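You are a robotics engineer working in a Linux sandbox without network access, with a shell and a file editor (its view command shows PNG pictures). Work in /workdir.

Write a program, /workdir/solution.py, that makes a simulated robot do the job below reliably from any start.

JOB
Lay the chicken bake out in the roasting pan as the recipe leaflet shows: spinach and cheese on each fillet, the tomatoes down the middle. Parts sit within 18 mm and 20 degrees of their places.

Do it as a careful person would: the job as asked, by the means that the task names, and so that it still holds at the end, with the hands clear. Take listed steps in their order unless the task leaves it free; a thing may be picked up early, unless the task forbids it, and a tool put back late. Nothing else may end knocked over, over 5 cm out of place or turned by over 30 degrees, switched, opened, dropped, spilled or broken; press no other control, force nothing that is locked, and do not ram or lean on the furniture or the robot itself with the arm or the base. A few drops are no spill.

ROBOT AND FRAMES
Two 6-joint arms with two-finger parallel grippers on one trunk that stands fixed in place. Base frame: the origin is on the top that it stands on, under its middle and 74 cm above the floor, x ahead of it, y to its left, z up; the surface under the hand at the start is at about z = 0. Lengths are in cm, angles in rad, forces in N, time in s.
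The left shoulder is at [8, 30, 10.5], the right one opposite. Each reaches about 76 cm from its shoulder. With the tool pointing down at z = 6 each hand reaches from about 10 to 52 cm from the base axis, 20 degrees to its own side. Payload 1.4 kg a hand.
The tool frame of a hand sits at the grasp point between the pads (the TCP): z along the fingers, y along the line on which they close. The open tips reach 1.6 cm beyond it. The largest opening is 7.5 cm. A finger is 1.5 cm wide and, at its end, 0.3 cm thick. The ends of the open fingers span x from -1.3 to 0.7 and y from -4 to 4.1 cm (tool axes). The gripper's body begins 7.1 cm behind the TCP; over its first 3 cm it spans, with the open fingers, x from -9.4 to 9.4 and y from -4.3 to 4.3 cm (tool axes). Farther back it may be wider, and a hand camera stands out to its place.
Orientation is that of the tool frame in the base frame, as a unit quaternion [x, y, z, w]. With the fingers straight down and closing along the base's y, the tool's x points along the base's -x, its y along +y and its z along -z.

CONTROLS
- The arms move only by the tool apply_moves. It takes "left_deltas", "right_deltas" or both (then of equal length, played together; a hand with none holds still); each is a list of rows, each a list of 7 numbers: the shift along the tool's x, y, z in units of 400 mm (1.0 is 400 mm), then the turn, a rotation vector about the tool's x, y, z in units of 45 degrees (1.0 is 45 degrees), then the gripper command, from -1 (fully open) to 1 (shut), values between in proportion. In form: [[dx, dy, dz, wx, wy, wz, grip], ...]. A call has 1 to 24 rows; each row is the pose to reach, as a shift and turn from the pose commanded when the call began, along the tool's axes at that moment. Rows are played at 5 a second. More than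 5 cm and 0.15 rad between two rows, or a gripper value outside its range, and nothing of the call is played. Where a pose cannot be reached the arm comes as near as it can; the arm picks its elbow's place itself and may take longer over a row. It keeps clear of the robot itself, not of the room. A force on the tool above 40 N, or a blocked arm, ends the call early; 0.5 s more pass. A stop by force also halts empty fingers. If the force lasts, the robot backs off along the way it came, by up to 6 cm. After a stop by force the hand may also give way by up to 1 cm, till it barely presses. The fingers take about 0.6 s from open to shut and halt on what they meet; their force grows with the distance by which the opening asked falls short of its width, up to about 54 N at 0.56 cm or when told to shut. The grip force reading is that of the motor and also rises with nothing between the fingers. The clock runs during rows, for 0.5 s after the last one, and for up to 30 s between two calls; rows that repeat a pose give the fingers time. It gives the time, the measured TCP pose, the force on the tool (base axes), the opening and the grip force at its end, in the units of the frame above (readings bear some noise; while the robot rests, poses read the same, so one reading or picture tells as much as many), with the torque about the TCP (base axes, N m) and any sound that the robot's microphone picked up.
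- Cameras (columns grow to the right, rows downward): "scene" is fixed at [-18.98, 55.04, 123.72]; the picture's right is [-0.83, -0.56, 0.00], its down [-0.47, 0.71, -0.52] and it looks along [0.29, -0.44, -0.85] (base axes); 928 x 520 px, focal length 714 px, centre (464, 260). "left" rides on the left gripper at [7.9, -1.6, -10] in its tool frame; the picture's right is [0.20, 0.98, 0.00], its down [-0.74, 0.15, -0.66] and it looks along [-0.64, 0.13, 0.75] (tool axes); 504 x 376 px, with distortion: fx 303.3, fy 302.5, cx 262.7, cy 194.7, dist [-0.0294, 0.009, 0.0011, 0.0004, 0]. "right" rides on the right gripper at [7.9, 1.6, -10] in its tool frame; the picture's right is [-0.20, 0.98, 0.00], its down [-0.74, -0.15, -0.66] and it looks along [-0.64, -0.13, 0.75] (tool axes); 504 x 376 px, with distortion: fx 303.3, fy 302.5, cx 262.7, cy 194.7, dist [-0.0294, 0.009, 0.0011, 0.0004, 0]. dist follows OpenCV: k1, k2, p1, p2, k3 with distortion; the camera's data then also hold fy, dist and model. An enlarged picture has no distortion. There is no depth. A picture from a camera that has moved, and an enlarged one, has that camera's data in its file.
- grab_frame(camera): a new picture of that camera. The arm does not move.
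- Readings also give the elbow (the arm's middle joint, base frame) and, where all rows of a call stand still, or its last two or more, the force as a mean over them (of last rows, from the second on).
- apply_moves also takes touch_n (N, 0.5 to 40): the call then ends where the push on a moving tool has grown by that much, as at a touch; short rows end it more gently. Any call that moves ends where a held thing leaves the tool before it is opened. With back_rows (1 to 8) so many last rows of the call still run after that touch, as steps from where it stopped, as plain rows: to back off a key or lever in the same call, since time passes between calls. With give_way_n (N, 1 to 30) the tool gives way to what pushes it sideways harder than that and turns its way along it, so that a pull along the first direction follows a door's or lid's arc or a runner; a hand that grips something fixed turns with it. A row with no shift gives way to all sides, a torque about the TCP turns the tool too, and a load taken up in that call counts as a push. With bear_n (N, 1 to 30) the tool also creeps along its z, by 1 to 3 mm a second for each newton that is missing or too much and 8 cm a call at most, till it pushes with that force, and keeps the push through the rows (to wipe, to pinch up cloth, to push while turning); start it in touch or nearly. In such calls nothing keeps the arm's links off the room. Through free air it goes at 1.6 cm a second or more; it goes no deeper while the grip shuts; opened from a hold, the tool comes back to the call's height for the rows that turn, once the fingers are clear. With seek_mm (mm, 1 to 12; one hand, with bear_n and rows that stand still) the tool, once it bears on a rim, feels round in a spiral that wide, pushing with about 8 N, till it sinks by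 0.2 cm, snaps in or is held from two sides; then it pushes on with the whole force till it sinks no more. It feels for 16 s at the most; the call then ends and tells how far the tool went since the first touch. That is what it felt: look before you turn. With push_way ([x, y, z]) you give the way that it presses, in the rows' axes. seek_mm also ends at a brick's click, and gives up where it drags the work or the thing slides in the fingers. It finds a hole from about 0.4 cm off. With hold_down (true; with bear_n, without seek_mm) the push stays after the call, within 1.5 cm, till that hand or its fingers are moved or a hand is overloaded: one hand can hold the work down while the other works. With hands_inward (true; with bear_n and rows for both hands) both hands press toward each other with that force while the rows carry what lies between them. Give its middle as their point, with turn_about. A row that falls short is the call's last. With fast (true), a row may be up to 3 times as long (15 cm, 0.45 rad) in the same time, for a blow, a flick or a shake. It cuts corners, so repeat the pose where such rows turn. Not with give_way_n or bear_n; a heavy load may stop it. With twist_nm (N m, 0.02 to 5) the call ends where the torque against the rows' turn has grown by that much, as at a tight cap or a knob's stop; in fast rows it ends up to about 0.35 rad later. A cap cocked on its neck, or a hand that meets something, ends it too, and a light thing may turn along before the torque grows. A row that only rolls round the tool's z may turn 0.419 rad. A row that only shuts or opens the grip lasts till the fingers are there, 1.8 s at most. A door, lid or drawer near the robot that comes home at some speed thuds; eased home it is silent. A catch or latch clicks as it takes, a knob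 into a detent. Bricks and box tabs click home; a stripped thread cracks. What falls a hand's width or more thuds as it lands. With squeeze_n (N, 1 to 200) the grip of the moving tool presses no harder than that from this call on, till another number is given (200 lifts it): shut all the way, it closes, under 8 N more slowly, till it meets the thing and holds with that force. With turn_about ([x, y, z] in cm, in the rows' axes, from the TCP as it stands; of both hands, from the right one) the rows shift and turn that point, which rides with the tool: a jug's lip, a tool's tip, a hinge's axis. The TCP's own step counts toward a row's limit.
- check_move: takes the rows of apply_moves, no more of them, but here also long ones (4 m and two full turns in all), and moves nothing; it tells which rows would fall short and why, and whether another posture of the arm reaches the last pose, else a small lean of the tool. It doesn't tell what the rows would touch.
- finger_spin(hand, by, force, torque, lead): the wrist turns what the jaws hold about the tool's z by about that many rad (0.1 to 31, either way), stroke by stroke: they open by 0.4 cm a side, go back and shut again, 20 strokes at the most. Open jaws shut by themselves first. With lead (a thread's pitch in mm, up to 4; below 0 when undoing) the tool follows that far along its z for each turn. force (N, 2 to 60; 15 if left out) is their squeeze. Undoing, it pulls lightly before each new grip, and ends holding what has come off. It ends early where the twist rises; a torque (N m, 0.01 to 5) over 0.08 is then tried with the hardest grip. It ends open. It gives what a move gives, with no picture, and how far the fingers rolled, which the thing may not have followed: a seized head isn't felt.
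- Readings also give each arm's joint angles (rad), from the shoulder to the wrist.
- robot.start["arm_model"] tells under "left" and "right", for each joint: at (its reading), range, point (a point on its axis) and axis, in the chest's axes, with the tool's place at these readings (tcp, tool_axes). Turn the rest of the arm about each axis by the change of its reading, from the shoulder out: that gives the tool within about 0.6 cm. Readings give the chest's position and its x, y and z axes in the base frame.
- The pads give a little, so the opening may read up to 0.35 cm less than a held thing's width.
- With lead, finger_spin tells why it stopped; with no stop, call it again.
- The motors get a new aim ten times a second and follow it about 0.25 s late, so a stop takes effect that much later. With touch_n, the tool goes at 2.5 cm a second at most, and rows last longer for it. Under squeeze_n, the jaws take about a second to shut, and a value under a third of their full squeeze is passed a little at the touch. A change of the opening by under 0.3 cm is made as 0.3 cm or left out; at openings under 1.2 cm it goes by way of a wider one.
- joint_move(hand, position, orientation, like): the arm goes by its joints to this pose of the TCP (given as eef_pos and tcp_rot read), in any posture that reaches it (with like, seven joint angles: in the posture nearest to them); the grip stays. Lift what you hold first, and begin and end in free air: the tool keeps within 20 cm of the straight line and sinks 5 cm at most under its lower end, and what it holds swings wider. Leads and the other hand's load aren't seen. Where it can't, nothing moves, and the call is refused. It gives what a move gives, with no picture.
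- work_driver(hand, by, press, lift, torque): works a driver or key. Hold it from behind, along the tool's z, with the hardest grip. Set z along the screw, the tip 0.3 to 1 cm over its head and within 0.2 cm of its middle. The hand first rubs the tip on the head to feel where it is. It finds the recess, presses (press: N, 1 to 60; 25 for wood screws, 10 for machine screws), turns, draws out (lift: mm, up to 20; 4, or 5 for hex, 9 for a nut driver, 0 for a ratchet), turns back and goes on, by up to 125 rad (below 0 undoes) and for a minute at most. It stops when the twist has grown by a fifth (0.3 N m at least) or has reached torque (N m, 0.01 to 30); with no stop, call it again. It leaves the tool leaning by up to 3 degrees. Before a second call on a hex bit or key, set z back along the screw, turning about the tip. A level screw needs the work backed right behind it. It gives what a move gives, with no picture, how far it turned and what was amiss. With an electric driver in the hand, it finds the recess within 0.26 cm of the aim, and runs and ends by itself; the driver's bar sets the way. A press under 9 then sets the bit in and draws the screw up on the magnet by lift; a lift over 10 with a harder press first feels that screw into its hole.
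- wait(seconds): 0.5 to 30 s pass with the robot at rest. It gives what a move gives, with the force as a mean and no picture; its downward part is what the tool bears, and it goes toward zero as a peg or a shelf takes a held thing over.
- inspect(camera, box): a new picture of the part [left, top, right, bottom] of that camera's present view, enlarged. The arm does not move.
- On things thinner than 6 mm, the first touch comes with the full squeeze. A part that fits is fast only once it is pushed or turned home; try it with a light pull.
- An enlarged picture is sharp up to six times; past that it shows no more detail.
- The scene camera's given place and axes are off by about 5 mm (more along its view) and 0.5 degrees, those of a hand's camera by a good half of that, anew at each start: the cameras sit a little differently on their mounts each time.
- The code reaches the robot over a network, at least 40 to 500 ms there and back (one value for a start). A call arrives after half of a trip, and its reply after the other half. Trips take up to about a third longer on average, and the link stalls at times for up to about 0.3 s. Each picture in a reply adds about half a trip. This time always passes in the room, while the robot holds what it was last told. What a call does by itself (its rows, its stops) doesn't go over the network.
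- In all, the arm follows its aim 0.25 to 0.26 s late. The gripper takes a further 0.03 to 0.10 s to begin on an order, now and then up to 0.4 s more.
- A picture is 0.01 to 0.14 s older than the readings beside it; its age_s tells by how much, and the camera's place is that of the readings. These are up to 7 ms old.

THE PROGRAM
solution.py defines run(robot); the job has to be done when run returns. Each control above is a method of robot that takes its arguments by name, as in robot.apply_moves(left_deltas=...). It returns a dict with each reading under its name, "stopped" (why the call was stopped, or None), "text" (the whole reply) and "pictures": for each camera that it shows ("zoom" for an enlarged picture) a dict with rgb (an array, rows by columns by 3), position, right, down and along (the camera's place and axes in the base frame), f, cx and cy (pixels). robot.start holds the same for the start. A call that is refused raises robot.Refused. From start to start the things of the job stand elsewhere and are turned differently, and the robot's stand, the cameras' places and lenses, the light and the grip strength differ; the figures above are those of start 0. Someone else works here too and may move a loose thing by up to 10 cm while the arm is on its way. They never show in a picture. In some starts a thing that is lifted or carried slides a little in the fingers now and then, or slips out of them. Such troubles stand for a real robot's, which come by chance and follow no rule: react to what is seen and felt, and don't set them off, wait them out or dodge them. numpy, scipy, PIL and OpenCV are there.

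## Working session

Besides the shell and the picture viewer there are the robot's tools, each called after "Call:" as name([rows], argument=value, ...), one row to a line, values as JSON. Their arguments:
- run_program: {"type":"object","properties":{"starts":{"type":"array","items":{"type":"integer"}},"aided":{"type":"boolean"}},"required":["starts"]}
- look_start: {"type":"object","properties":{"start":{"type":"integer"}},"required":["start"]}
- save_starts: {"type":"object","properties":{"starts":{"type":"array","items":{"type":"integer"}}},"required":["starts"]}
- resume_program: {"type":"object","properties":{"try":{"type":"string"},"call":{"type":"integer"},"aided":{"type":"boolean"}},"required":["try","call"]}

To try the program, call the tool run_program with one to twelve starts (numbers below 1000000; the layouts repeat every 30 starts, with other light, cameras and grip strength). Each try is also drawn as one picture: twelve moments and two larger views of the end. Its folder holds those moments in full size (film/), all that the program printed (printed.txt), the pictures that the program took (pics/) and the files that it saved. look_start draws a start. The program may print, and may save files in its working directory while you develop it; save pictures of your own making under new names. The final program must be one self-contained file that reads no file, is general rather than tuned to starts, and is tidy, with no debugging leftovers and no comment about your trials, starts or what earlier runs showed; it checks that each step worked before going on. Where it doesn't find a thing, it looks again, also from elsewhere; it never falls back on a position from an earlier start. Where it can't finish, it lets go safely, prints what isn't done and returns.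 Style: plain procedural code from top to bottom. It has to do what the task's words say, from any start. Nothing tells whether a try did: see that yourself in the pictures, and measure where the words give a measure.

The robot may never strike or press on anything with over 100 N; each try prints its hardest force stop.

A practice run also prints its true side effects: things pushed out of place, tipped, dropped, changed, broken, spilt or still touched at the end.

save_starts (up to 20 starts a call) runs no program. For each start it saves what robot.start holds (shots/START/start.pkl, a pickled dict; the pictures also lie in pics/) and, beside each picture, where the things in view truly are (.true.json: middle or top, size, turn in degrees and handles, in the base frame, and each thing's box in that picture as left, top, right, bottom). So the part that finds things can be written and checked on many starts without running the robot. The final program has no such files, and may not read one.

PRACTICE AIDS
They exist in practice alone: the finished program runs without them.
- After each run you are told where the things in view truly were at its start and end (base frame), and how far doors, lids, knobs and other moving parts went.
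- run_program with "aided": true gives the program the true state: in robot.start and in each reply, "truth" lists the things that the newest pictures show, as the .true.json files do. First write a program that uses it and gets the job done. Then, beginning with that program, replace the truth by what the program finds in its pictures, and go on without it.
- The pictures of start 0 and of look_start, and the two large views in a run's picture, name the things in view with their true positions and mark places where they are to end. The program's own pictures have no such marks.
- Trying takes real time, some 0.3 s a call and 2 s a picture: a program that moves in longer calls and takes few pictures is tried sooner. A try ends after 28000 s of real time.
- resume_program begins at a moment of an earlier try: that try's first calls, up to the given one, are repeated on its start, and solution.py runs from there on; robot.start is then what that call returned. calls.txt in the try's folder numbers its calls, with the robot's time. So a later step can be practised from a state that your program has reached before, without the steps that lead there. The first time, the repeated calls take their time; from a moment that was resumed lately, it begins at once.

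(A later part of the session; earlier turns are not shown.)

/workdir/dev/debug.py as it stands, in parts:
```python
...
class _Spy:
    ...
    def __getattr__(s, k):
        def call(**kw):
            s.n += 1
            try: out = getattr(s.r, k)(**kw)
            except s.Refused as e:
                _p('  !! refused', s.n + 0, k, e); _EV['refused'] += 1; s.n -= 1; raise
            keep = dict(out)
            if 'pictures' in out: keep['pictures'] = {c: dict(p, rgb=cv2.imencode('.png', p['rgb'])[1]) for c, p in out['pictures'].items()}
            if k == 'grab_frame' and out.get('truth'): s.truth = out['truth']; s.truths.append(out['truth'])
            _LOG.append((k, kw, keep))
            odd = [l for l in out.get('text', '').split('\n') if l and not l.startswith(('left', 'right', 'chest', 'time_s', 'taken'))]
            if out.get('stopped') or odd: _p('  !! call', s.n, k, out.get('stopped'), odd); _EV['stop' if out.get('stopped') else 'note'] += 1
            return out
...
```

```bash
cd /workdir && cat src/c_fit.py
```

```text
# ---------------------------------------------------------------- fitting the world to the pictures

EDGE_NOISE = {'mozzarella': 4.0, 'spinach': 3.0, 'pan': 3.0}  # pixels, where it is not 2


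def silhouette(view, cam, name, pose):
    """Points round a thing's edge as the camera sees it: in its frame, as pixels, and outward."""
    body = BODY[name]
    if name in VESSELS:
        flat, order = body[:, :2], np.arange(len(body))
    else:
        flat = project(view, cam, to_table(pose, body))
        order = cv2.convexHull(flat.astype(np.float32), returnPoints=False)[:, 0]
    order = np.r_[order, order[0]]
    way = np.r_[0, np.cumsum(np.linalg.norm(np.diff(flat[order], axis=0), axis=1))]
    count = 72 if name in VESSELS else 40 if name == 'fillet' else 28
    marks = (np.arange(count) + 0.5) * way[-1] / count
    local = np.stack([np.interp(marks, way, body[order, k]) for k in range(3)], 1)
    pixel = project(view, cam, to_table(pose, local))
    along = np.roll(pixel, -1, 0) - np.roll(pixel, 1, 0)
    normal = along[:, ::-1] * [1, -1] / (np.linalg.norm(along, axis=1, keepdims=True) + 1e-9)
    outward = project(view, cam, to_table(pose, local * [1.02, 1.02, 1])) - pixel
    return local, pixel, normal * np.sign(np.sign((outward * normal).sum(1)).sum())


def unhidden(maps, eye, points, at):
    """Which points the camera sees past all things but the one they belong to."""
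    height, owner = maps
    rise = np.arange(0.5, 14, 0.4)[:, None, None]
    ray = points + (eye - points) * rise / (eye[2] - points[:, 2:])
    return ~((height[cells(ray)] > ray[..., 2]) & (owner[cells(ray)] != at)).any(0)


def find_edges(view, name, pixel, normal, reach):
    """How far out from each pixel the thing's colour ends, and whether there is such an edge."""
    half = 3 if name == 'mozzarella' else 6
    steps = np.arange(-2 * reach - half, 2 * reach + half + 1) / 2
    line = pixel[:, None] + steps[None, :, None] * normal[:, None]
    kernel = np.r_[np.ones(half), 0, -np.ones(half)] / half
    drop = np.max([sliding_window_view(sample(image, line), len(kernel), 1) @ kernel
                   for image in view['edge'][name]], 0)
    steps = steps[half:-half]
    peak = (drop >= np.roll(drop, 1, 1)) & (drop >= np.roll(drop, -1, 1)) & (abs(steps) < reach)
    best = (np.minimum(drop, 1.5) * peak * np.exp(-(steps / reach) ** 2)).argmax(1)
    each = np.arange(len(pixel))
    return steps[best], (drop * peak)[each, best] > 0.25, sample(view['open'], line).min(1) > 0.99


def fit_outline(view, cam, maps, name, at, guess, reaches):
    """Slide a thing's outline from the guess onto its edges in one picture."""
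    pose, sighting = np.array(guess, float), None
    doubt = np.array([1, 1, 0.5, 0.15 if name == 'fillet' or name in VESSELS else 0.001])
    for reach in reaches:
        local, pixel, normal = silhouette(view, cam, name, pose)
        points = to_table(pose, local)
        offset, found, free = find_edges(view, name, pixel, normal, reach)
        free &= unhidden(maps, cam[0], points, at)
        free &= np.linalg.norm(points[:, :2] - cam[0][:2], axis=1) < 1.5 * (cam[0][2] - points[:, 2])
        if name in VESSELS:
            beyond = points + 0.8 * (points - pose[:3]) / np.linalg.norm(local, axis=1, keepdims=True)
            table = cells(cam[0] + (beyond - cam[0]) * cam[0][2] / (cam[0][2] - beyond[:, 2:]))
            free &= (maps[1][table] == 0) | ((maps[1][table] == at) & (maps[0][table] > 3.5))
        found &= free
        edge = pixel + offset[:, None] * normal
        slope = np.stack([((project(view, cam, to_table(pose + d, local)) - pixel) * normal).sum(1) / 0.01
                          for d in np.eye(4) * 0.01], 1)
        step = np.zeros(4)
        for scale in (reach, reach / 2, 1.5):
            weight = found / (1 + ((offset - slope @ step) / scale) ** 2) / 4
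            step = np.linalg.solve(slope.T @ (slope * weight[:, None]) + np.diag(doubt ** -2),
                                   slope.T @ (weight * offset) - (pose - guess) / doubt ** 2)
        pose = pose + step
        miss = np.where(found, abs(offset - slope @ step), 9)[free]
        slack = {'spinach': 0.22, 'fillet': 0.18, 'pan': 0.3}.get(name, 0.14)
        slack = max(1.3, slack * view['lens'][0, 0] / np.linalg.norm(pose[:3] - cam[0]))
        sighting = {'view': view, 'name': name, 'at': at, 'pose': pose, 'local': local[found],
                    'edge': edge[found], 'normal': normal[found], 'shown': free.mean(),
                    'share': (miss < slack).sum() / max(free.sum(), 1),
                    'cost': np.minimum(miss / slack, 2).sum() / max(free.sum(), 1)}
        if found.sum() < 4:
            break
    return sighting


def misses(view, cam, sightings, x, errors, nudge=np.zeros(4)):
    """Pixels by which the things' outlines pass the edges found for them."""
    points = np.vstack([to_table(x[s['at']:s['at'] + 4] + nudge, s['local']) for s in sightings])
    edge, normal = (np.vstack([s[key] for s in sightings]) for key in ('edge', 'normal'))
    bias = np.concatenate([[errors[EDGE_BIAS[s['name']]] * s['local'].any()] * len(s['edge'])
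                           for s in sightings])
    return ((project(view, cam, points) - edge) * normal).sum(1) + bias


def adjust(world, sightings, scales=(6, 3, 2, 1.5), sway=SWAY_DOUBT):
    """Bring the arms' errors and the things' poses in line with the sightings, by least squares."""
    views = list({id(s['view']): s['view'] for s in sightings}.values())
    size, arm = len(world['x']), len(ARM_DOUBT)
    prior = np.r_[world['x'], np.zeros(6 * len(views))]
    known = block_diag(np.linalg.inv(world['cov']), np.diag(np.tile(sway, len(views)) ** -2))
    x = prior.copy()
    for scale in scales:
        normal, pull = known.copy(), known @ (prior - x)
        for k, view in enumerate(views):
            mine = [s for s in sightings if s['view'] is view]
            own = np.r_[ARM_AT[view['hand']] + np.arange(arm), size + 6 * k + np.arange(6)]
            cam = camera(world, view, x[own[:arm]], x[own[arm:]])
            miss = misses(view, cam, mine, x, x[own])
            slope = np.zeros((len(miss), len(x)))
            for column, d in zip(own, np.eye(len(own)) * 1e-4):
                trial = x[own] + d
                moved = camera(world, view, trial[:arm], trial[arm:])
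                slope[:, column] = (misses(view, moved, mine, x, trial) - miss) / 1e-4
            at = np.concatenate([[s['at']] * len(s['edge']) for s in mine])
            for column, d in enumerate(np.eye(4) * 1e-4):
                slope[np.arange(len(miss)), at + column] = (misses(view, cam, mine, x, x[own], d) - miss) / 1e-4
            noise = np.concatenate([[EDGE_NOISE.get(s['name'], 2.0)] * len(s['edge']) for s in mine])
            weight = 1 / (1 + (miss / scale) ** 2) / noise ** 2
            normal += slope.T @ (slope * weight[:, None])
            pull -= slope.T @ (weight * miss)
        x += np.linalg.solve(normal, pull)
    world['x'], world['cov'] = x[:size], np.linalg.inv(normal)[:size, :size]
    for k, view in enumerate(views):
        view['sway'] = x[size + 6 * k:size + 6 * k + 6]


def calibrate_mount(world, hand, views):
    """The fingertips, seen in every picture, tell where the camera sits on the hand."""
    view = views[0]
    light = np.percentile([np.exp(v['light']) for v in views], 70, axis=0)
    tips = np.array([[0.7, side * (view['gap'] / 2 + 0.15), TIP] for side in (-1, 1)])
    errors = arm_errors(world, hand)
    expected = project(view, mount(hand, errors), tips)
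    found = []
    for u, v in expected.astype(int):
        window = light[v - 30:v + 30, u - 35:u + 35]
        rows, cols = np.nonzero(window < np.percentile(window, [3, 70]).mean())
        found.append([u - 35 + cols[rows <= rows.min() + 2].mean(), v - 30 + rows.min() - 1.5])
    miss = (found - expected).ravel()
    if abs(miss).max() < 25:
        slope = np.zeros((4, len(world['x'])))
        for k, d in enumerate(np.eye(len(errors)) * 1e-4):
            slope[:, ARM_AT[hand] + k] = (project(view, mount(hand, errors + d), tips) - expected).ravel() / 1e-4
        gain = world['cov'] @ slope.T @ np.linalg.inv(slope @ world['cov'] @ slope.T + np.eye(4))
        world['x'] += gain @ miss
        world['cov'] -= gain @ slope @ world['cov']


def calibrate_roughly(world, spots):
    """First values for the arms' errors, from pieces whose middles show in several pictures."""
    spots = sorted((s for s in spots if s['score'] > 0.7 and s['name'] != 'mozzarella'),
                   key=lambda s: -s['score'])
    trial = dict(world)
    for radius in (2.5, 2.0, 1.5, 1.2):
        places = np.array([on_plane(s['view'], camera(trial, s['view']), s['pixel'], 1.5) for s in spots])
        trial = dict(world, things=[])
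        sightings, left = [], list(range(len(spots)))
        while left:
            name, middle = spots[left[0]]['name'], places[left[0]]
            for _ in range(3):
                near = [k for k in left if spots[k]['name'] == name
                        and np.linalg.norm(places[k] - middle) < radius * (1.5 if name == 'fillet' else 1)]
                middle = places[near].mean(0)
            left = [k for k in left[1:] if k not in near]
            if len(near) > 2:
                pose = [*middle[:2], 0.3 + HEIGHT[name] / 2, 0]
                at = add_thing(trial, name, pose, [5, 5, 0.2, 0.001])['at']
                sightings += [{'view': spots[k]['view'], 'name': name, 'at': at, 'local': np.zeros((2, 3)),
                               'edge': np.tile(spots[k]['pixel'], (2, 1)), 'normal': np.eye(2)} for k in near]
        if not sightings:
            return
        adjust(trial, sightings, (30, 12, 6, 4))
    world['x'] = trial['x'][:len(world['x'])]


def mosaic(world, views, z, images):
    """Mean over the views, on the map, of the images that a function gives for each view."""
    total = 0
    for view in views:
        cam = camera(world, view)
        total = total + np.array([from_above(view, cam, image * view['open'], z)
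                                  for image in (1, *images(view))])
    return total[1:] / (total[0] + 0.5)


def vessel_marks(view):
    light, grey = view['light'], view['ink']['pan']
    crinkle = ramp(cv2.blur(abs(light - cv2.blur(light, (9, 9))), (9, 9)), 0.012, 0.035)
    return 2 * grey - 1, crinkle * grey, view['ink']['fillet'], view['ink']['spinach']


def best_match(score, yaws):
    """The pose on the map at which a score map, made for each yaw, is highest, and that score."""
    peaks = [(cv2.minMaxLoc(score(yaw)), yaw) for yaw in yaws]
    (_, best, _, (col, row)), yaw = max(peaks, key=lambda peak: peak[0][1])
    return np.r_[GRID[row, col], 0, yaw], best


def find_vessels(world, views):
    """Find the pan, the trays and the leaflet's foot, all grey on wood. What they hold moves along."""
    yaws, taken = np.radians(np.arange(-180, 0, 3)), np.zeros(MAP_SIZE[::-1], np.float32)
    for name in VESSELS:
        grey, foil, pink, green = mosaic(world, views, HEIGHT[name], vessel_marks)
        inside = 2 * {'pan': foil, 'fillet tray': pink, 'topping tray': green}[name] - 3 * taken
        old = things_named(world, name)
        if old and name != 'pan':
            inside = inside + 0.5 * (np.linalg.norm(GRID - pose_of(world, old[0])[:2], axis=2) < 15)
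        pose, score = best_match(lambda yaw: smooth(grey, band(name, yaw, -1.5, 0) - 0.5 * band(name, yaw, 0.1, 1.2))
                                 + smooth(inside.astype(np.float32), band(name, yaw, -99, -2.5)), yaws)
        if score < 0.7:
            world['things'] = [t for t in world['things'] if t not in old]
            continue
        paint(taken, to_table(pose, OUTLINE[name]), 1)
        if not old:
            add_thing(world, name, pose)
            continue
        before = pose_of(world, old[0])
        pose[3] = before[3] + wrap(2 * (pose[3] - before[3])) / 2
        if np.linalg.norm(pose[:2] - before[:2]) + 15 * abs(pose[3] - before[3]) > 1.3:
            for piece in [p for p in things_named(world, *PIECES) if covers(world, old[0], pose_of(world, p))]:
                was = pose_of(world, piece)
                now = np.r_[to_table(pose, to_thing(before, was[:3])), was[3] + pose[3] - before[3]]
                reset_thing(world, piece, now)
            reset_thing(world, old[0], pose)
    grey = mosaic(world, views, 0, vessel_marks)[0] * (1 - taken) * (GRID[..., 0] > 42).astype(np.float32)
    steps = np.dstack(np.meshgrid(*[np.arange(-90, 91) * CELL] * 2))

    def foot(yaw):
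        back, along = np.moveaxis(to_thing([0, 0, 0, yaw], steps), 2, 0)
        kernel = np.sign(back) * (abs(back) < 2) * (abs(along) < LEAFLET_WIDTH / 2)
        return smooth(grey, kernel / abs(kernel).sum())

    pose, score = best_match(foot, np.radians(np.arange(-14, 15, 2)))
    if score > 0.4:
        world['leaflet'] = pose


def fits_of(world, views, maps, name, at, pose, reaches):
    """A thing's outline fitted in every view that shows some of it."""
    fits = []
    for view in views:
        cam = camera(world, view)
        if sample(view['open'], project(view, cam, to_table(pose, BODY[name]))).mean() > 0.12:
            fits.append(fit_outline(view, cam, maps, name, at, pose, reaches))
    return fits


def is_seen(fit):
    if fit['name'] in VESSELS:
        return fit['shown'] > 0.1 and fit['share'] > 0.55
    return fit['shown'] > 0.45 and fit['share'] > 0.68


def is_missed(fit):
    return fit['shown'] > (0.2 if fit['name'] in VESSELS else 0.6) and fit['share'] < 0.4


def narrow_end_vote(world, fits, maps):
    """Above zero where a fillet's outline fits better as it is than turned end for end."""
    vote = 0
    for fit in fits:
        if fit['shown'] > 0.7:
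            other = fit_outline(fit['view'], camera(world, fit['view']), maps, 'fillet', fit['at'],
                                fit['pose'] + [0, 0, 0, np.pi], (6, 4))
            vote += (other['cost'] - fit['cost']) * (is_seen(fit) or is_seen(other))
    return vote


def check_thing(world, views, maps, thing):
    """A known thing's outline fitted in the views; a fillet is turned end for end if they say so."""
    name, at = thing['name'], thing['at']
    reaches = (14, 8, 5) if name in VESSELS else (12, 6, 4)
    fits = fits_of(world, views, maps, name, at, pose_of(world, thing), reaches)
    if name == 'fillet':
        thing['vote'] = min(thing['vote'] + narrow_end_vote(world, fits, maps), 2)
        if thing['vote'] < 0:
            thing['vote'] *= -1
            world['x'][at + 3] += np.pi
            fits = fits_of(world, views, maps, name, at, pose_of(world, thing), reaches)
    thing['seen'], thing['missed'] = sum(map(is_seen, fits)), sum(map(is_missed, fits))
    return [fit for fit in fits if is_seen(fit)]


def resting_poses(world, maps, spot):
    """Where on its line of sight a spotted piece could rest on what is known to be there."""
    view, name = spot['view'], spot['name']
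    cam = camera(world, view)
    middle = LAYERS[name][0][1] if name == 'mozzarella' else HEIGHT[name] / 2
    for z in np.arange(6, -0.1, -0.2):
        place = on_plane(view, cam, spot['pixel'], z + middle)
        ground = maps[0][cells(place)]
        if z - 0.15 < ground < z + 0.15:
            for yaw in (0, np.pi) if name == 'fillet' else (0,):
                yield np.r_[place[:2], ground, spot['yaw'] + yaw]


def is_known(world, spot):
    """Whether a known piece of that colour shows where one was spotted."""
    view, name = spot['view'], spot['name']
    cam = camera(world, view)
    alike = ('cheddar', 'yellow tomato') if name in ('cheddar', 'yellow tomato') else (name,)
    for piece in things_named(world, *alike):
        pixels = project(view, cam, to_table(pose_of(world, piece), BODY[piece['name']]))
        if cv2.pointPolygonTest(cv2.convexHull(pixels.astype(np.float32)), tuple(spot['pixel']), False) > 0:
            return True
    return False


def add_new_pieces(world, views, spots):
    """Take into the world each spotted piece that it lacks and that the pictures bear out."""
    sightings, maps = [], relief(world)
    for spot in sorted(spots, key=lambda s: (PIECES.index(s['name']), -s['score'])):
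        view, name = spot['view'], spot['name']
        if is_known(world, spot) or (name == 'mozzarella' and count_pieces(world, name) >= NEEDED[name]):
            continue
        cam = camera(world, view)
        fits = [(fit_outline(view, cam, maps, name, -1, pose, (10, 6, 4)), pose[2])
                for pose in resting_poses(world, maps, spot)]
        fits = [(fit, z) for fit, z in fits
                if fit['shown'] > 0.65 and fit['share'] > 0.8 and abs(fit['pose'][2] - z) < 1]
        if not fits:
            continue
        fit, z = min(fits, key=lambda f: f[0]['cost'] + 0.3 * abs(f[0]['pose'][2] - f[1]))
        ray = fit['pose'][:3] - cam[0]
        pose = np.r_[fit['pose'][:3] + ray * (z - fit['pose'][2]) / ray[2], fit['pose'][3]]
        piece = add_thing(world, name, pose)
        seen = check_thing(world, views, maps, piece)
        if piece['seen'] < max(min(len(views), 2), 2 * piece['missed']):
            world['things'].remove(piece)
            continue
        sightings += seen
        maps = relief(world)
    return sightings


def check_things(world, views):
    """Sightings of the known things. A piece that is plainly gone is forgotten, unless it is covered."""
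    maps, sightings = relief(world), []
    for thing in sorted(world['things'], key=lambda t: -pose_of(world, t)[2]):
        covered = thing['name'] in PIECES and load_on(world, thing)
        if covered and thing['name'] != 'fillet':
            continue
        seen = check_thing(world, views, maps, thing)
        if thing['name'] in PIECES and not covered and thing['missed'] > thing['seen']:
            world['things'].remove(thing)
        else:
            sightings += seen
    return sightings


def observe_table(world, views):
    """Bring the world up to date with pictures of the whole table."""
    spots = [spot for view in views for spot in spot_pieces(world, view)]
    if not world['things']:
        calibrate_roughly(world, spots)
    for thing in world['things']:
        reset_thing(world, thing, pose_of(world, thing))
    find_vessels(world, views)
    adjust(world, check_things(world, views) + add_new_pieces(world, views, spots))


def observe_near(world, view):
    """Bring the world up to date with one picture. False if it shows that a vessel has been moved."""
    hand, maps = view['hand'], relief(world)
    own = ARM_AT[hand] + np.arange(9)
    world['cov'][own, own] += (0.03 * ARM_DOUBT[:9]) ** 2
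    rough = [fit for thing in world['things'] for fit in
             fits_of(world, [view], maps, thing['name'], thing['at'], pose_of(world, thing), (20, 10, 5))]
    adjust(dict(world, cov=world['cov'] * 1e-3), list(filter(is_seen, rough)), (12, 6, 3, 2), 3 * SWAY_DOUBT)
    sightings, cam = check_things(world, [view]), camera(world, view)
    in_place = not any(vessel['missed'] for vessel in things_named(world, *VESSELS))
    for fit in sightings:
        thing = next(thing for thing in world['things'] if thing['at'] == fit['at'])
        pixels = abs(misses(view, cam, [fit], world['x'], arm_errors(world, hand))).mean()
        off = pixels * np.linalg.norm(to_table(fit['pose'], fit['local']) - cam[0], axis=1).mean() / view['lens'][0, 0]
        if thing['name'] in VESSELS:
            in_place &= off < 0.5
        elif off > 0.25:
            reset_thing(world, thing, pose_of(world, thing))
    if in_place:
        adjust(world, sightings + add_new_pieces(world, [view], spot_pieces(world, view)))
    world['sway'][hand] = view['sway']
    return in_place
```

```bash
cd /workdir && for s in 0 2 4 9; do echo == $s; grep -c . runs/012_start$s/trace.txt; grep '!!' runs/012_start$s/trace.txt | sed -E 's/[0-9]+(\.[0-9]+)?/N/g' | cut -c1-330 | sort | uniq -c | sort -rn | head -8; done
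```

```text
== 0
292
== 2
1645
    720   !! call N apply_moves None ['stops so far: N, the hardest at N N']
    605   !! call N wait None ['stops so far: N, the hardest at N N']
      2   !! call N joint_move None ['stops so far: N, the hardest at N N']
      2   !! call N apply_moves stopped in row N (right hand): the force on the tool passed its limit at N N (the readings are from after the stop); the commanded pose is now the measured one ['stops so far: N, the hardest at N N', 'stopped in row N (right hand): the force on the tool passed its limit at N N (the readings are from after
== 4
1433
    661   !! call N apply_moves None ['stops so far: N, the hardest at N N']
    579   !! call N wait None ['stops so far: N, the hardest at N N']
      4   !! call N joint_move None ['stops so far: N, the hardest at N N']
      2   !! call N apply_moves stopped in row N (left hand): the force on the tool passed its limit at N N (the readings are from after the stop); the commanded pose is now the measured one ['stops so far: N, the hardest at N N', 'stopped in row N (left hand): the force on the tool passed its limit at N N (the readings are from after t
      2   !! call N apply_moves stopped in row N (left hand): the force on the tool passed its limit at N N (the readings are from after the stop) (hand on the robot's body); the commanded pose is now the measured one ['stops so far: N, the hardest at N N', "stopped in row N (left hand): the force on the tool passed its limit at N N (th
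      1   !! call N wait stopped (left hand): the force on the tool passed its limit at N N (the readings are from after the stop); the commanded pose is now the measured one ['stops so far: N, the hardest at N N', 'stopped (left hand): the force on the tool passed its limit at N N (the readings are from after the stop); the commanded p
      1   !! call N apply_moves stopped in row N (left hand): the held thing left the tool; the commanded pose is now the measured one ['stopped in row N (left hand): the held thing left the tool; the commanded pose is now the measured one']
      1   !! call N apply_moves None ['the left forearm leant on something, up to N N', 'stops so far: N, the hardest at N N']
== 9
2779
   1235   !! call N apply_moves None ['stops so far: N, the hardest at N N']
   1049   !! call N wait None ['stops so far: N, the hardest at N N']
     69   !! call N apply_moves None ['the right forearm leant on something, up to N N', 'stops so far: N, the hardest at N N']
     57   !! call N apply_moves None ['the left forearm leant on something, up to N N', 'stops so far: N, the hardest at N N']
     45   !! call N wait None ['the right forearm leant on something, up to N N', 'stops so far: N, the hardest at N N']
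     40   !! call N wait None ['the left forearm leant on something, up to N N', 'stops so far: N, the hardest at N N']
      6   !! call N joint_move None ['stops so far: N, the hardest at N N']
      4   !! call N apply_moves stopped in row N (left hand): the force on the tool passed its limit at N N (the readings are from after the stop); the commanded pose is now the measured one ['stops so far: N, the hardest at N N', 'stopped in row N (left hand): the force on the tool passed its limit at N N (the readings are from after t
```

```bash
cd /workdir && sed -i "s/'time_s', 'taken'))/'time_s', 'taken', 'stops so far'))/" dev/debug.py && f(){ grep -v "None \['stops so far[^]]*\]$" runs/012_start$1/trace.txt; }; echo == 0; f 0 | cut -c1-260 | sed -n 1,62p
```

```text
== 0
SURVEY call 110 n 16 pan 31.4 -7.9 0.0 -88 (19/0); fille 29.6 24.3 -0.0 -79 (14/0); toppi 32.2 -37.9 -0.1 -90 (14/0); fille 35.4 30.1 0.4 7 (6/0); fille 37.2 21.3 0.4 -165 (11/0); fille 22.0 27.5 0.5 15 (8/0); fille 23.8 18.7 0.4 -172 (7/0); red t 28.9 -45.1 0
LEG call 110 t 170.3 fillet [35.43 30.05  0.41  0.13] -> [36.64 -1.2   0.4  -1.53] left tilt 0 rise 0.3 ('fillet', (-6.5, 5.5))
  lower True calls 2 miss [ 0.07 -0.01  0.05] aim dz -0.15 force [-0.3, 0.7, 2.4] gap 7.2 q [ 0.03  0.31  1.89  0.93  0.01 -0.08]
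  pick True gap 4.67 seen 1 err [ 0.1 -0.2  0. ] 0
  lower True calls 4 miss [ 0.13 -0.06  0.14] aim dz -0.03 force [-4.5, 5.4, -1.6] gap 7.2 q [-0.86  0.83  1.06  1.24  0.    0.7 ]
  put [ 0.23 -0.27  0.02 -0.01] seen 1 known True err [-0.1 -0.3  0. ] -0
LEG call 139 t 242.0 fillet [23.79 18.67  0.42  3.27] -> [ 26.19 -14.66   0.4   -1.53] right tilt -10 rise 0.3 ('fillet', (6.5, -5.5))
  lower True calls 3 miss [-0.06  0.04  0.04] aim dz 0.32 force [1.7, 7.6, -0.5] gap 7.2 q [ 1.37  0.9   0.94  1.19  0.17 -1.91]
  pick True gap 4.57 seen 1 err [ 0.1 -0.2  0.1] 1
  lower True calls 3 miss [-0.05 -0.03 -0.08] aim dz 0.14 force [0.8, 0.5, 0.6] gap 7.2 q [ 0.38 -0.16  2.42  0.77 -0.18  1.93]
  put [-0.19 -0.32  0.02 -0.  ] seen 1 known True err [ 0.1 -0.4  0. ] 0
LEG call 174 t 320.5 fillet [22.03 27.43  0.45  0.26] -> [28.64 -1.54  0.4  -1.53] left tilt 0 rise 0.3 RELAY
  LOOK call 178 gone [('fillet', array([22.04, 27.44,  0.45,  0.26]), '[-3.8  4.5  0.1] -3')] new [('fillet', array([25.95, 22.69,  0.41,  0.31]), '[ 0.1 -0.2  0. ] -0')] stale False []
  pick False gap 7.46 seen 0 err [-3.8  4.5  0.1] -3
LEG call 178 t 331.0 fillet [25.95 22.69  0.41  0.31] -> [ 37.19 -14.19   0.4   -1.53] left tilt 25 rise 0.3 ('fillet', (6.5, 5.5))
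  lower True calls 2 miss [0.08 0.04 0.03] aim dz -0.08 force [-0.6, -0.4, 2.2] gap 7.2 q [-0.46 -0.39  2.55  0.64 -0.28 -0.68]
  pick True gap 4.66 seen 1 err [ 0.1 -0.2  0. ] -1
  lower True calls 2 miss [-0.04  0.07  0.19] aim dz 0.09 force [4.5, -5.6, 0.9] gap 7.2 q [-0.92  0.9   0.91  0.93  0.26  0.57]
  put [ 0.12  0.18  0.01 -0.02] seen 1 known True err [ 0.1 -0.4  0. ] -1
LEG call 208 t 382.4 fillet [37.2  21.23  0.36  3.41] -> [28.77 -4.54  0.4   3.18] left tilt 0 rise 0.3 RELAY
  lower True calls 2 miss [-0.08  0.03 -0.07] aim dz -0.20 force [-1.2, 0.5, 1.8] gap 7.2 q [-0.2   0.39  1.78  0.96  0.01 -0.46]
  pick True gap 4.57 seen 1 err [ 0.2 -0.3 -0. ] 0
  lower True calls 2 miss [ 0.02  0.05 -0.09] aim dz -0.20 force [-0.5, -0.1, 0.5] gap 7.2 q [-0.9   0.68  1.33  1.13  0.01 -0.93]
  put [-0.03  0.14  0.02 -0.01] seen 1 known True err [-0.1 -0.3  0. ] -0
LEG call 234 t 430.1 fillet [28.74 -4.4   0.42  3.17] -> [25.64 -1.67  0.4  -1.53] right tilt 0 rise 0.3 ('fillet', (-6.5, -5.5))
  lower True calls 2 miss [ 0.02 -0.03 -0.04] aim dz -0.12 force [-0.2, 0.5, 2.2] gap 7.2 q [ 0.77  0.42  1.71  0.96 -0.    0.73]
  pick True gap 4.66 seen 1 err [ 0.1 -0.3  0. ] 1
  lower True calls 2 miss [-0.    0.07 -0.05] aim dz -0.13 force [-1.6, 0.3, 0.5] gap 7.2 q [ 1.05  0.44  1.67  0.97 -0.   -0.56]
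  put [-0.07  0.18  0.03 -0.  ] seen 1 known True err [ 0.1 -0.2  0. ] 0
LEG call 263 t 487.7 red tomato [ 22.16 -45.03   0.4    0.  ] -> [30.98  1.94  0.4  -1.53] right tilt 0 rise 0.3 ('red tomato', (-9.9, 0))
  lower True calls 2 miss [ 0.02 -0.09  0.02] aim dz -0.10 force [0.4, 0.6, 2.3] gap 5.3 q [-0.78  0.02  2.22  0.86 -0.01  0.06]
  pick True gap 2.69 seen 1 err [-0.1 -0.4  0. ]
  lower True calls 2 miss [-0.02 -0.01  0.03] aim dz -0.25 force [-0.3, -1.3, 0.8] gap 5.3 q [0.85 0.67 1.31 1.12 0.   0.66]
  put [-0.05 -0.06  0.    0.  ] seen 1 known True err [ 0.  -0.3  0. ]
LEG call 291 t 541.3 yellow tomato [ 33.34 -44.09   0.37  -0.  ] -> [31.26 -4.63  0.4  -1.53] right tilt 0 rise 0.3 ('yellow tomato', (-3.3, 0))
  lower True calls 2 miss [-0.01 -0.01  0.03] aim dz -0.15 force [0.3, 0.4, 1.7] gap 5.3 q [-0.48  0.33  1.84  0.93 -0.   -0.05]
  pick True gap 2.65 seen 1 err [-0.1 -0.4 -0. ]
  lower True calls 2 miss [-0.06  0.1   0.09] aim dz -0.17 force [-0.5, 0.6, 1.5] gap 5.3 q [ 0.78  0.51  1.56  1.02 -0.    0.16]
  put [-0.08  0.07  0.    0.  ] seen 1 known True err [-0.  -0.4  0. ]
LEG call 317 t 589.7 yellow tomato [ 44.44 -45.68   0.35  -0.  ] -> [ 31.55 -11.23   0.4   -1.53] right tilt 15 rise 0.3 ('yellow tomato', (3.3, 0))
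  lower True calls 2 miss [ 0.07 -0.02  0.08] aim dz -0.09 force [-1.0, -0.4, 2.1] gap 4.5 q [-0.4   0.48  1.6   0.77 -0.11 -0.37]
  pick True gap 2.65 seen 1 err [-0.2 -0.4 -0.1]
  lower True calls 2 miss [-0.08  0.03 -0.02] aim dz -0.05 force [0.5, -0.9, 1.4] gap 4.5 q [0.65 0.12 2.07 0.64 0.06 0.23]
  put [ 0.06 -0.01 -0.01  0.  ] seen 1 known True err [ 0.  -0.4 -0. ]
LEG call 342 t 635.5 red tomato [ 28.86 -45.05   0.4    0.  ] -> [ 31.84 -17.83   0.4   -1.53] right tilt 0 rise 0.3 ('red tomato', (9.9, 0))
  lower True calls 2 miss [-0.07 -0.05  0.03] aim dz -0.15 force [-0.1, 0.5, 1.2] gap 5.3 q [-0.6   0.2   2.    0.89 -0.    0.03]
  pick True gap 2.69 seen 1 err [-0.  -0.4 -0. ]
  lower True calls 2 miss [ 0.01  0.01 -0.02] aim dz -0.04 force [0.1, -0.1, 1.6] gap 5.3 q [ 0.48  0.25  1.93  0.91  0.   -0.15]
  put [0.04 0.08 0.   0.  ] seen 1 known True err [-0.  -0.5  0. ]
LEG call 367 t 681.0 spinach [ 35.55 -30.73   0.39  -0.  ] -> [36.86 -1.39  2.62 -1.53] right tilt 0 rise 0.3 ('spinach', (-6.5, 5.5))
  lower True calls 2 miss [ 0.05 -0.03  0.01] aim dz -0.12 force [-0.5, -0.2, 1.1] gap 5.9 q [-0.02  0.29  1.9   0.9  -0.01 -0.01]
  pick True gap 4.0 seen 1 err [-0.1 -0.4 -0. ]
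  lower True calls 2 miss [0.   0.14 0.19] aim dz 0.02 force [3.2, 2.5, 1.3] gap 5.9 q [ 0.77  0.78  1.03  1.28 -0.   -0.08]
  put [ 0.16  0.18 -0.07 -0.  ] seen 1 known True err [ 0.2 -0.4 -0.1]
LEG call 394 t 726.3 spinach [ 28.88 -30.78   0.38   0.  ] -> [ 26.03 -14.81   2.66  -1.53] right tilt 0 rise 0.3 ('spinach', (6.5, -5.5))
  lower True calls 2 miss [ 0.03 -0.07  0.05] aim dz -0.11 force [-0.2, 0.2, 1.3] gap 5.9 q [-0.03  0.05  2.19  0.86 -0.01 -0.01]
  pick True gap 3.93 seen 1 err [-0.  -0.5 -0. ]
  lower True calls 2 miss [-0.16  0.05 -0.09] aim dz -0.05 force [-0.1, -1.4, 1.8] gap 5.9 q [ 0.66  0.11  2.03  0.96 -0.01  0.04]
  put [-0.02 -0.    0.03  0.  ] seen 1 known True err [-0.1 -0.4  0.1]
LEG call 419 t 768.5 spinach [ 22.31 -30.81   0.42   0.  ] -> [ 37.23 -14.05   2.58  -1.53] right tilt 0 rise 0.3 ('spinach', (6.5, 5.5))
  lower False calls 2 miss [-0.02  0.    1.82] aim dz -1.91 force [0.1, -0.4, 1.5] gap 5.9 q [-0.04 -0.2   2.42  0.88 -0.01 -0.03]
  LOOK call 434 gone [] new [('spinach', array([ 22.11, -30.69,   0.4 ,   0.  ]), '[-0.1 -0.4  0. ]')] stale False []
```

```bash
cd /workdir && f(){ grep -v "None \['stops so far[^]]*\]$" runs/012_start$1/trace.txt; }; echo == 2; f 2 | cut -c1-300 | sed -n 1,110p | grep -v '^  put\|^  pick True' | head -90
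```

```text
== 2
SURVEY call 111 n 16 pan 28.9 1.5 0.0 -7 (14/0); fille 32.8 32.0 -0.1 -75 (15/0); toppi 37.2 -27.7 -0.0 -90 (14/0); fille 40.8 38.0 0.4 27 (8/0); fille 27.4 25.9 0.5 -169 (6/0); fille 40.6 29.4 0.4 -161 (9/0); fille 25.1 34.6 0.4 19 (5/0); red t 32.6 -33.2 0.4 (7/0); red t 27.2 -34.9 0.4 (4/0); yell
LEG call 111 t 160.2 fillet [25.1  34.57  0.44  0.33] -> [23.06  7.69  0.4  -0.12] left tilt 5 rise 0.3 ('fillet', (-6.5, 5.5))
  lower True calls 2 miss [ 0.1  -0.02  0.04] aim dz -0.12 force [0.6, -0.6, 2.4] gap 7.2 q [ 0.27 -0.11  2.33  0.83  0.04 -0.07]
  lower True calls 2 miss [-0.06  0.18 -0.02] aim dz -0.15 force [-0.9, -0.6, 4.3] gap 7.2 q [-0.82  0.17  2.05  0.86 -0.02 -0.72]
LEG call 137 t 222.7 fillet [40.85 38.04  0.4   0.47] -> [34.7  -4.76  0.4  -0.12] left tilt 5 rise 0.3 ('fillet', (6.5, -5.5))
  lower True calls 2 miss [-0.05  0.07  0.01] aim dz -0.20 force [0.3, -0.6, 1.3] gap 7.2 q [ 0.27  0.48  1.64  0.94  0.02 -0.22]
  lower True calls 4 miss [-0.04 -0.07  0.07] aim dz -0.15 force [-4.7, 4.1, -0.1] gap 7.2 q [-0.82  0.83  1.04  1.2  -0.03 -0.72]
LEG call 166 t 270.9 fillet [40.62 29.43  0.37  3.48] -> [22.13 -0.28  0.4   3.81] left tilt 0 rise 0.3 RELAY
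  lower True calls 2 miss [-0.06  0.05 -0.11] aim dz -0.05 force [0.0, -0.1, 2.5] gap 7.2 q [ 0.05  0.5   1.61  1.03  0.04 -0.3 ]
  lower True calls 2 miss [-0.06  0.02 -0.03] aim dz -0.13 force [-1.1, 0.0, -0.1] gap 7.2 q [-0.93  0.31  1.88  0.95  0.04 -1.63]
LEG call 193 t 315.6 fillet [22.09 -0.11  0.42  3.8 ] -> [21.74 -3.27  0.4  -0.12] left tilt -5 rise 0.3 ('fillet', (-6.5, -5.5))
  lower True calls 2 miss [-0.06 -0.04 -0.07] aim dz -0.14 force [0.1, -1.2, 2.3] gap 7.2 q [-1.22  0.39  1.79  0.99 -0.06  1.25]
  lower True calls 2 miss [ 0.01  0.08 -0.05] aim dz -0.13 force [-0.3, 0.2, 1.0] gap 7.2 q [-0.98  0.57  1.51  1.12  0.12 -0.89]
LEG call 222 t 370.4 fillet [27.41 25.9   0.42  3.34] -> [32.88 33.55  0.4   1.83] left tilt 0 rise 0.3 RELAY
  lower True calls 2 miss [ 0.03 -0.07  0.07] aim dz -0.21 force [-0.5, -0.2, 2.0] gap 7.2 q [-0.09  0.05  2.2   0.9   0.04 -0.31]
  lower True calls 2 miss [ 0.09 -0.11  0.04] aim dz -0.16 force [-0.4, 0.6, 1.4] gap 7.2 q [0.   0.12 2.11 0.92 0.04 1.3 ]
LEG call 249 t 415.9 fillet [33.13 33.43  0.41  1.81] -> [35.89  6.14  0.4  -0.11] left tilt 0 rise 0.3 ('fillet', (6.5, 5.5))
  lower True calls 2 miss [-0.03  0.03 -0.01] aim dz -0.14 force [-0.2, -0.5, 1.5] gap 7.2 q [ 0.31  0.1   2.14  0.91  0.04 -1.52]
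  lower True calls 2 miss [-0.01 -0.05  0.09] aim dz -0.22 force [-1.0, 0.1, 1.7] gap 7.2 q [-0.59  0.62  1.41  1.12  0.03 -0.49]
LEG call 276 t 467.0 red tomato [ 27.19 -34.94   0.42   0.  ] -> [18.98  2.55  0.4  -0.11] right tilt 0 rise 0.3 ('red tomato', (-9.9, 0))
  lower True calls 2 miss [-0.07 -0.06  0.06] aim dz -0.15 force [-0.7, 0.7, 1.9] gap 4.9 q [-0.23  0.03  2.22  0.88 -0.01 -0.01]
  lower True calls 2 miss [-0.02  0.19 -0.07] aim dz -0.10 force [-0.5, 0.1, 1.8] gap 4.9 q [ 1.19  0.53  1.55  1.04 -0.    0.15]
LEG call 304 t 518.6 yellow tomato [ 44.05 -35.96   0.4    0.  ] -> [25.51  1.8   0.4  -0.12] right tilt 0 rise 0.3 ('yellow tomato', (-3.3, 0))
  lower True calls 2 miss [ 0.09 -0.15  0.09] aim dz -0.20 force [-1.0, -0.1, 0.9] gap 4.9 q [-0.24  0.58  1.48  1.06 -0.02  0.82]
  lower True calls 2 miss [-0.1   0.11  0.2 ] aim dz -0.25 force [-0.9, 0.0, 1.6] gap 4.9 q [ 1.06  0.6   1.43  1.08 -0.01 -0.2 ]
LEG call 331 t 569.1 yellow tomato [ 49.79 -37.64   0.37   0.  ] -> [32.07  1.05  0.4  -0.11] right tilt 5 rise 0.9 ('yellow tomato', (3.3, 0))
  lower True calls 2 miss [-0.06  0.01 -0.08] aim dz -0.02 force [5.8, -1.7, 1.4] gap 5.3 q [-0.18  0.78  1.09  1.14 -0.01  0.04]
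  lower True calls 2 miss [-0.1  -0.02  0.12] aim dz -0.18 force [0.9, 1.4, 1.4] gap 5.3 q [ 0.89  0.62  1.35  1.04 -0.02 -0.15]
LEG call 358 t 615.4 red tomato [ 32.58 -33.2    0.38   0.  ] -> [38.63  0.29  0.4  -0.12] right tilt 5 rise 0.3 ('red tomato', (9.9, 0))
  lower True calls 2 miss [-0.    0.04  0.03] aim dz -0.21 force [-0.3, 0.0, 1.7] gap 4.5 q [-0.13  0.11  2.1   0.81  0.    0.09]
  lower True calls 2 miss [-0.09  0.07  0.02] aim dz 0.14 force [4.2, 5.0, 0.4] gap 4.5 q [ 0.79  0.78  1.09  1.14 -0.06 -0.46]
LEG call 385 t 660.4 spinach [ 40.53 -20.57   0.36   0.  ] -> [22.91  7.78  2.65 -0.12] right tilt 0 rise 0.3 ('spinach', (-6.5, 5.5))
  lower True calls 2 miss [-0.12  0.    0.04] aim dz -0.18 force [-0.8, 0.1, 2.2] gap 5.9 q [ 0.26  0.53  1.57  1.02 -0.    0.07]
  lower True calls 2 miss [-0.13  0.12  0.02] aim dz 0.06 force [-0.5, -3.2, -1.1] gap 5.9 q [ 1.17  0.76  1.06  1.28 -0.01 -0.09]
LEG call 413 t 705.6 spinach [ 33.83 -20.62   0.4   -0.  ] -> [34.65 -4.85  2.64 -0.12] right tilt 0 rise 0.3 ('spinach', (6.5, -5.5))
  lower True calls 2 miss [ 0.1  -0.01  0.04] aim dz -0.13 force [-0.1, 1.1, 1.7] gap 5.9 q [ 0.34  0.3   1.89  0.92 -0.02 -0.06]
  lower True calls 2 miss [-0.03  0.11  0.08] aim dz -0.18 force [-2.4, -0.5, 0.8] gap 5.9 q [ 0.74  0.6   1.34  1.16 -0.01 -0.1 ]
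LEG call 441 t 749.4 spinach [ 25.29 -21.67   0.41  -0.  ] -> [35.79  6.12  2.68 -0.11] right tilt 0 rise 0.3 ('spinach', (6.5, 5.5))
  lower True calls 2 miss [0.11 0.07 0.13] aim dz -0.10 force [1.0, -0.8, 1.3] gap 6.3 q [ 0.35 -0.02  2.25  0.87 -0.01  0.36]
  lower True calls 2 miss [-0.11 -0.05 -0.04] aim dz 0.24 force [6.3, 6.5, 1.3] gap 6.3 q [ 0.79  0.78  1.03  1.29 -0.02  1.65]
LEG call 469 t 794.2 spinach [ 47.16 -20.54   0.38   0.  ] -> [21.82 -3.16  2.67 -0.12] right tilt 5 rise 0.3 ('spinach', (-6.5, -5.5))
  lower True calls 2 miss [-0.03 -0.15  0.09] aim dz -0.20 force [0.7, 0.2, 1.2] gap 5.9 q [ 0.22  0.69  1.29  1.05 -0.03  0.02]
  lower True calls 2 miss [-0.07 -0.1  -0.03] aim dz -0.09 force [-0.4, 0.7, 2.5] gap 5.9 q [ 1.05  0.26  1.82  0.94 -0.    0.  ]
LEG call 497 t 839.4 mozzarella [ 40.49 -27.87   0.36  -0.  ] -> [23.    7.96  4.15 -0.12] right tilt 0 rise 0.3 ('mozzarella', (-6.5, 5.5))
  lower True calls 2 miss [-0.2  -0.07  0.01] aim dz -0.19 force [-0.4, 1.0, 1.2] gap 6.1 q [ 0.05  0.47  1.64  0.99 -0.02  0.07]
  lower True calls 6 miss [ 0.09  0.12 -0.17] aim dz -0.05 force [2.1, 3.4, 4.2] gap 6.1 q [ 1.13  0.77  1.    1.34 -0.    0.3 ]
LEG call 531 t 892.9 mozzarella [ 47.01 -28.83   0.38   0.  ] -> [34.46 -4.76  3.97 -0.11] right tilt 0 rise 0.3 ('mozzarella', (6.5, -5.5))
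  lower True calls 2 miss [-0.06  0.14  0.17] aim dz -0.22 force [1.7, 1.1, 1.3] gap 6.1 q [ 0.06  0.72  1.25  1.14 -0.02 -0.35]
  lower True calls 2 miss [ 0.05 -0.01  0.2 ] aim dz -0.05 force [2.2, 1.7, 3.7] gap 6.1 q [ 0.74  0.58  1.31  1.2  -0.01 -0.08]
LEG call 558 t 938.5 cheddar [ 33.88 -27.94   0.37  -0.  ] -> [35.68  6.12  4.2  -0.11] right tilt 0 rise 0.3 ('cheddar', (6.5, 5.5))
  lower True calls 2 miss [ 0.   -0.   -0.06] aim dz -0.13 force [-1.0, -0.4, 1.7] gap 6.1 q [ 0.06  0.24  1.97  0.89 -0.02  0.07]
  lower True calls 2 miss [0.01 0.03 0.1 ] aim dz 0.21 force [3.4, 5.7, 0.8] gap 6.1 q [ 0.98  0.75  1.    1.34 -0.01 -1.74]
LEG call 586 t 988.2 cheddar [ 13.44 -37.51   0.02  -0.  ] -> [21.95 -3.18  4.24 -0.11] right tilt 0 rise 0.3 ('cheddar', (-6.5, -5.5))
  lower False calls 2 miss [ 0.37 -0.02  6.6 ] aim dz -10.83 force [0.3, -1.0, 0.8] gap 6.1 q [-0.56 -0.54  2.81  0.84 -0.02 -0.73]
  LOOK call 601 gone [] new [] stale True []
  pick False gap 6.2 seen 1 err [ 0.  -0.4  0. ]
SURVEY call 712 n 16 pan 28.8 1.4 0.1 -7 (14/0); fille 32.7 31.9 -0.1 -75 (14/0); toppi 37.2 -27.8 -0.2 -90 (11/0); fille 22.9 7.7 0.5 -6 (7/0); fille 34.8 -4.9 0.5 -6 (10/0); fille 22.0 -3.1 0.5 -6 (7/0); fille 35.8 6.1 0.5 -7 (11/0); red t 19.2 2.8 0.4 (5/0); yello 25.6 2.0 0.4 (9/0); yello 32.0 0
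LEG call 712 t 1176.2 cheddar [ 13.37 -37.5    0.02  -0.  ] -> [22.02 -3.16  4.14 -0.11] right tilt 0 rise 0.3 ('cheddar', (-6.5, -5.5))
  lower False calls 2 miss [ 0.84 -0.23  3.48] aim dz -4.81 force [-1.1, -0.6, 1.1] gap 6.1 q [-0.53 -0.65  2.72  0.97  0.   -0.7 ]
  LOOK call 726 gone [] new [] stale True []
  pick False gap 6.2 seen 1 err [-0.  -0.4  0. ]
SURVEY call 842 n 16 pan 28.8 1.4 0.1 -7 (16/0); fille 32.7 31.9 -0.1 -75 (11/0); toppi 37.2 -27.8 -0.2 -90 (15/0); fille 22.9 7.7 0.6 -7 (8/0); fille 34.7 -4.9 0.5 -7 (12/0); fille 21.9 -3.1 0.6 -6 (11/0); fille 35.8 6.1 0.5 -7 (12/0); red t 19.1 2.8 0.4 (9/0); yello 25.5 1.9 0.4 (13/0); yello 31.9
LEG call 842 t 1384.1 cheddar [ 13.35 -37.45   0.01   0.  ] -> [22.01 -3.14  4.16 -0.12] right tilt 0 rise 0.3 ('cheddar', (-6.5, -5.5))
  lower False calls 2 miss [-0.5  -1.67  3.12] aim dz -4.76 force [1.0, -2.1, 1.1] gap 6.1 q [-0.07 -0.75  2.77  0.97 -0.04 -0.84]
  LOOK call 857 gone [] new [] stale True []
  pick False gap 6.2 seen 0 err [-0.1 -0.3  0. ]
SURVEY call 966 n 16 pan 28.8 1.4 0.1 -7 (15/0); fille 32.7 32.0 -0.1 -75 (14/0); toppi 37.2 -27.7 -0.2 -90 (13/0); fille 22.9 7.8 0.6 -6 (6/0); fille 34.8 -4.9 0.5 -6 (9/0); fille 21.9 -3.1 0.6 -6 (4/0); fille 35.8 6.1 0.4 -7 (8/0); red t 19.1 2.8 0.4 (4/0); yello 25.5 2.0 0.4 (9/0); yello 31.9 1.0
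LEG call 966 t 1587.1 cheddar [ 13.33 -37.4    0.01  -0.  ] -> [22.   -3.12  4.11 -0.12] right tilt 0 rise 0.3 ('cheddar', (-6.5, -5.5))
  lower False calls 2 miss [-1.   -1.76  2.97] aim dz -4.17 force [0.9, -2.4, 1.7] gap 6.1 q [-0.1  -0.75  2.75  0.99 -0.   -0.78]
  LOOK call 981 gone [] new [] stale True []
  pick False gap 6.2 seen 1 err [-0.1 -0.3  0. ]
SURVEY call 1092 n 16 pan 28.8 1.4 0.0 -7 (13/0); fille 32.7 32.0 -0.1 -75 (13/0); toppi 37.2 -27.7 -0.2 -90 (16/0); fille 22.9 7.8 0.6 -6 (7/0); fille 34.7 -4.9 0.5 -6 (10/0); fille 21.9 -3.0 0.6 -6 (5/0); fille 35.8 6.2 0.4 -7 (9/0); red t 19.1 2.8 0.4 (5/0); yello 25.5 2.0 0.4 (10/0); yello 31.9 
LEG call 1092 t 1789.5 cheddar [ 13.36 -37.36   0.02  -0.  ] -> [22.   -3.1   4.1  -0.12] right tilt 0 rise 0.3 ('cheddar', (-6.5, -5.5))
  lower False calls 3 miss [ 0.79 -0.98  3.92] aim dz -6.96 force [-0.7, -0.6, 2.1] gap 6.1 q [ 0.01 -0.74  2.82  0.88 -0.   -0.8 ]
  LOOK call 1108 gone [] new [('cheddar', array([ 13.35, -37.38,   0.01,  -0.  ]), '[-0.  -0.3  0. ]')] stale False []
  pick False gap 6.2 seen 1 err [-0.  -0.3  0. ]
```

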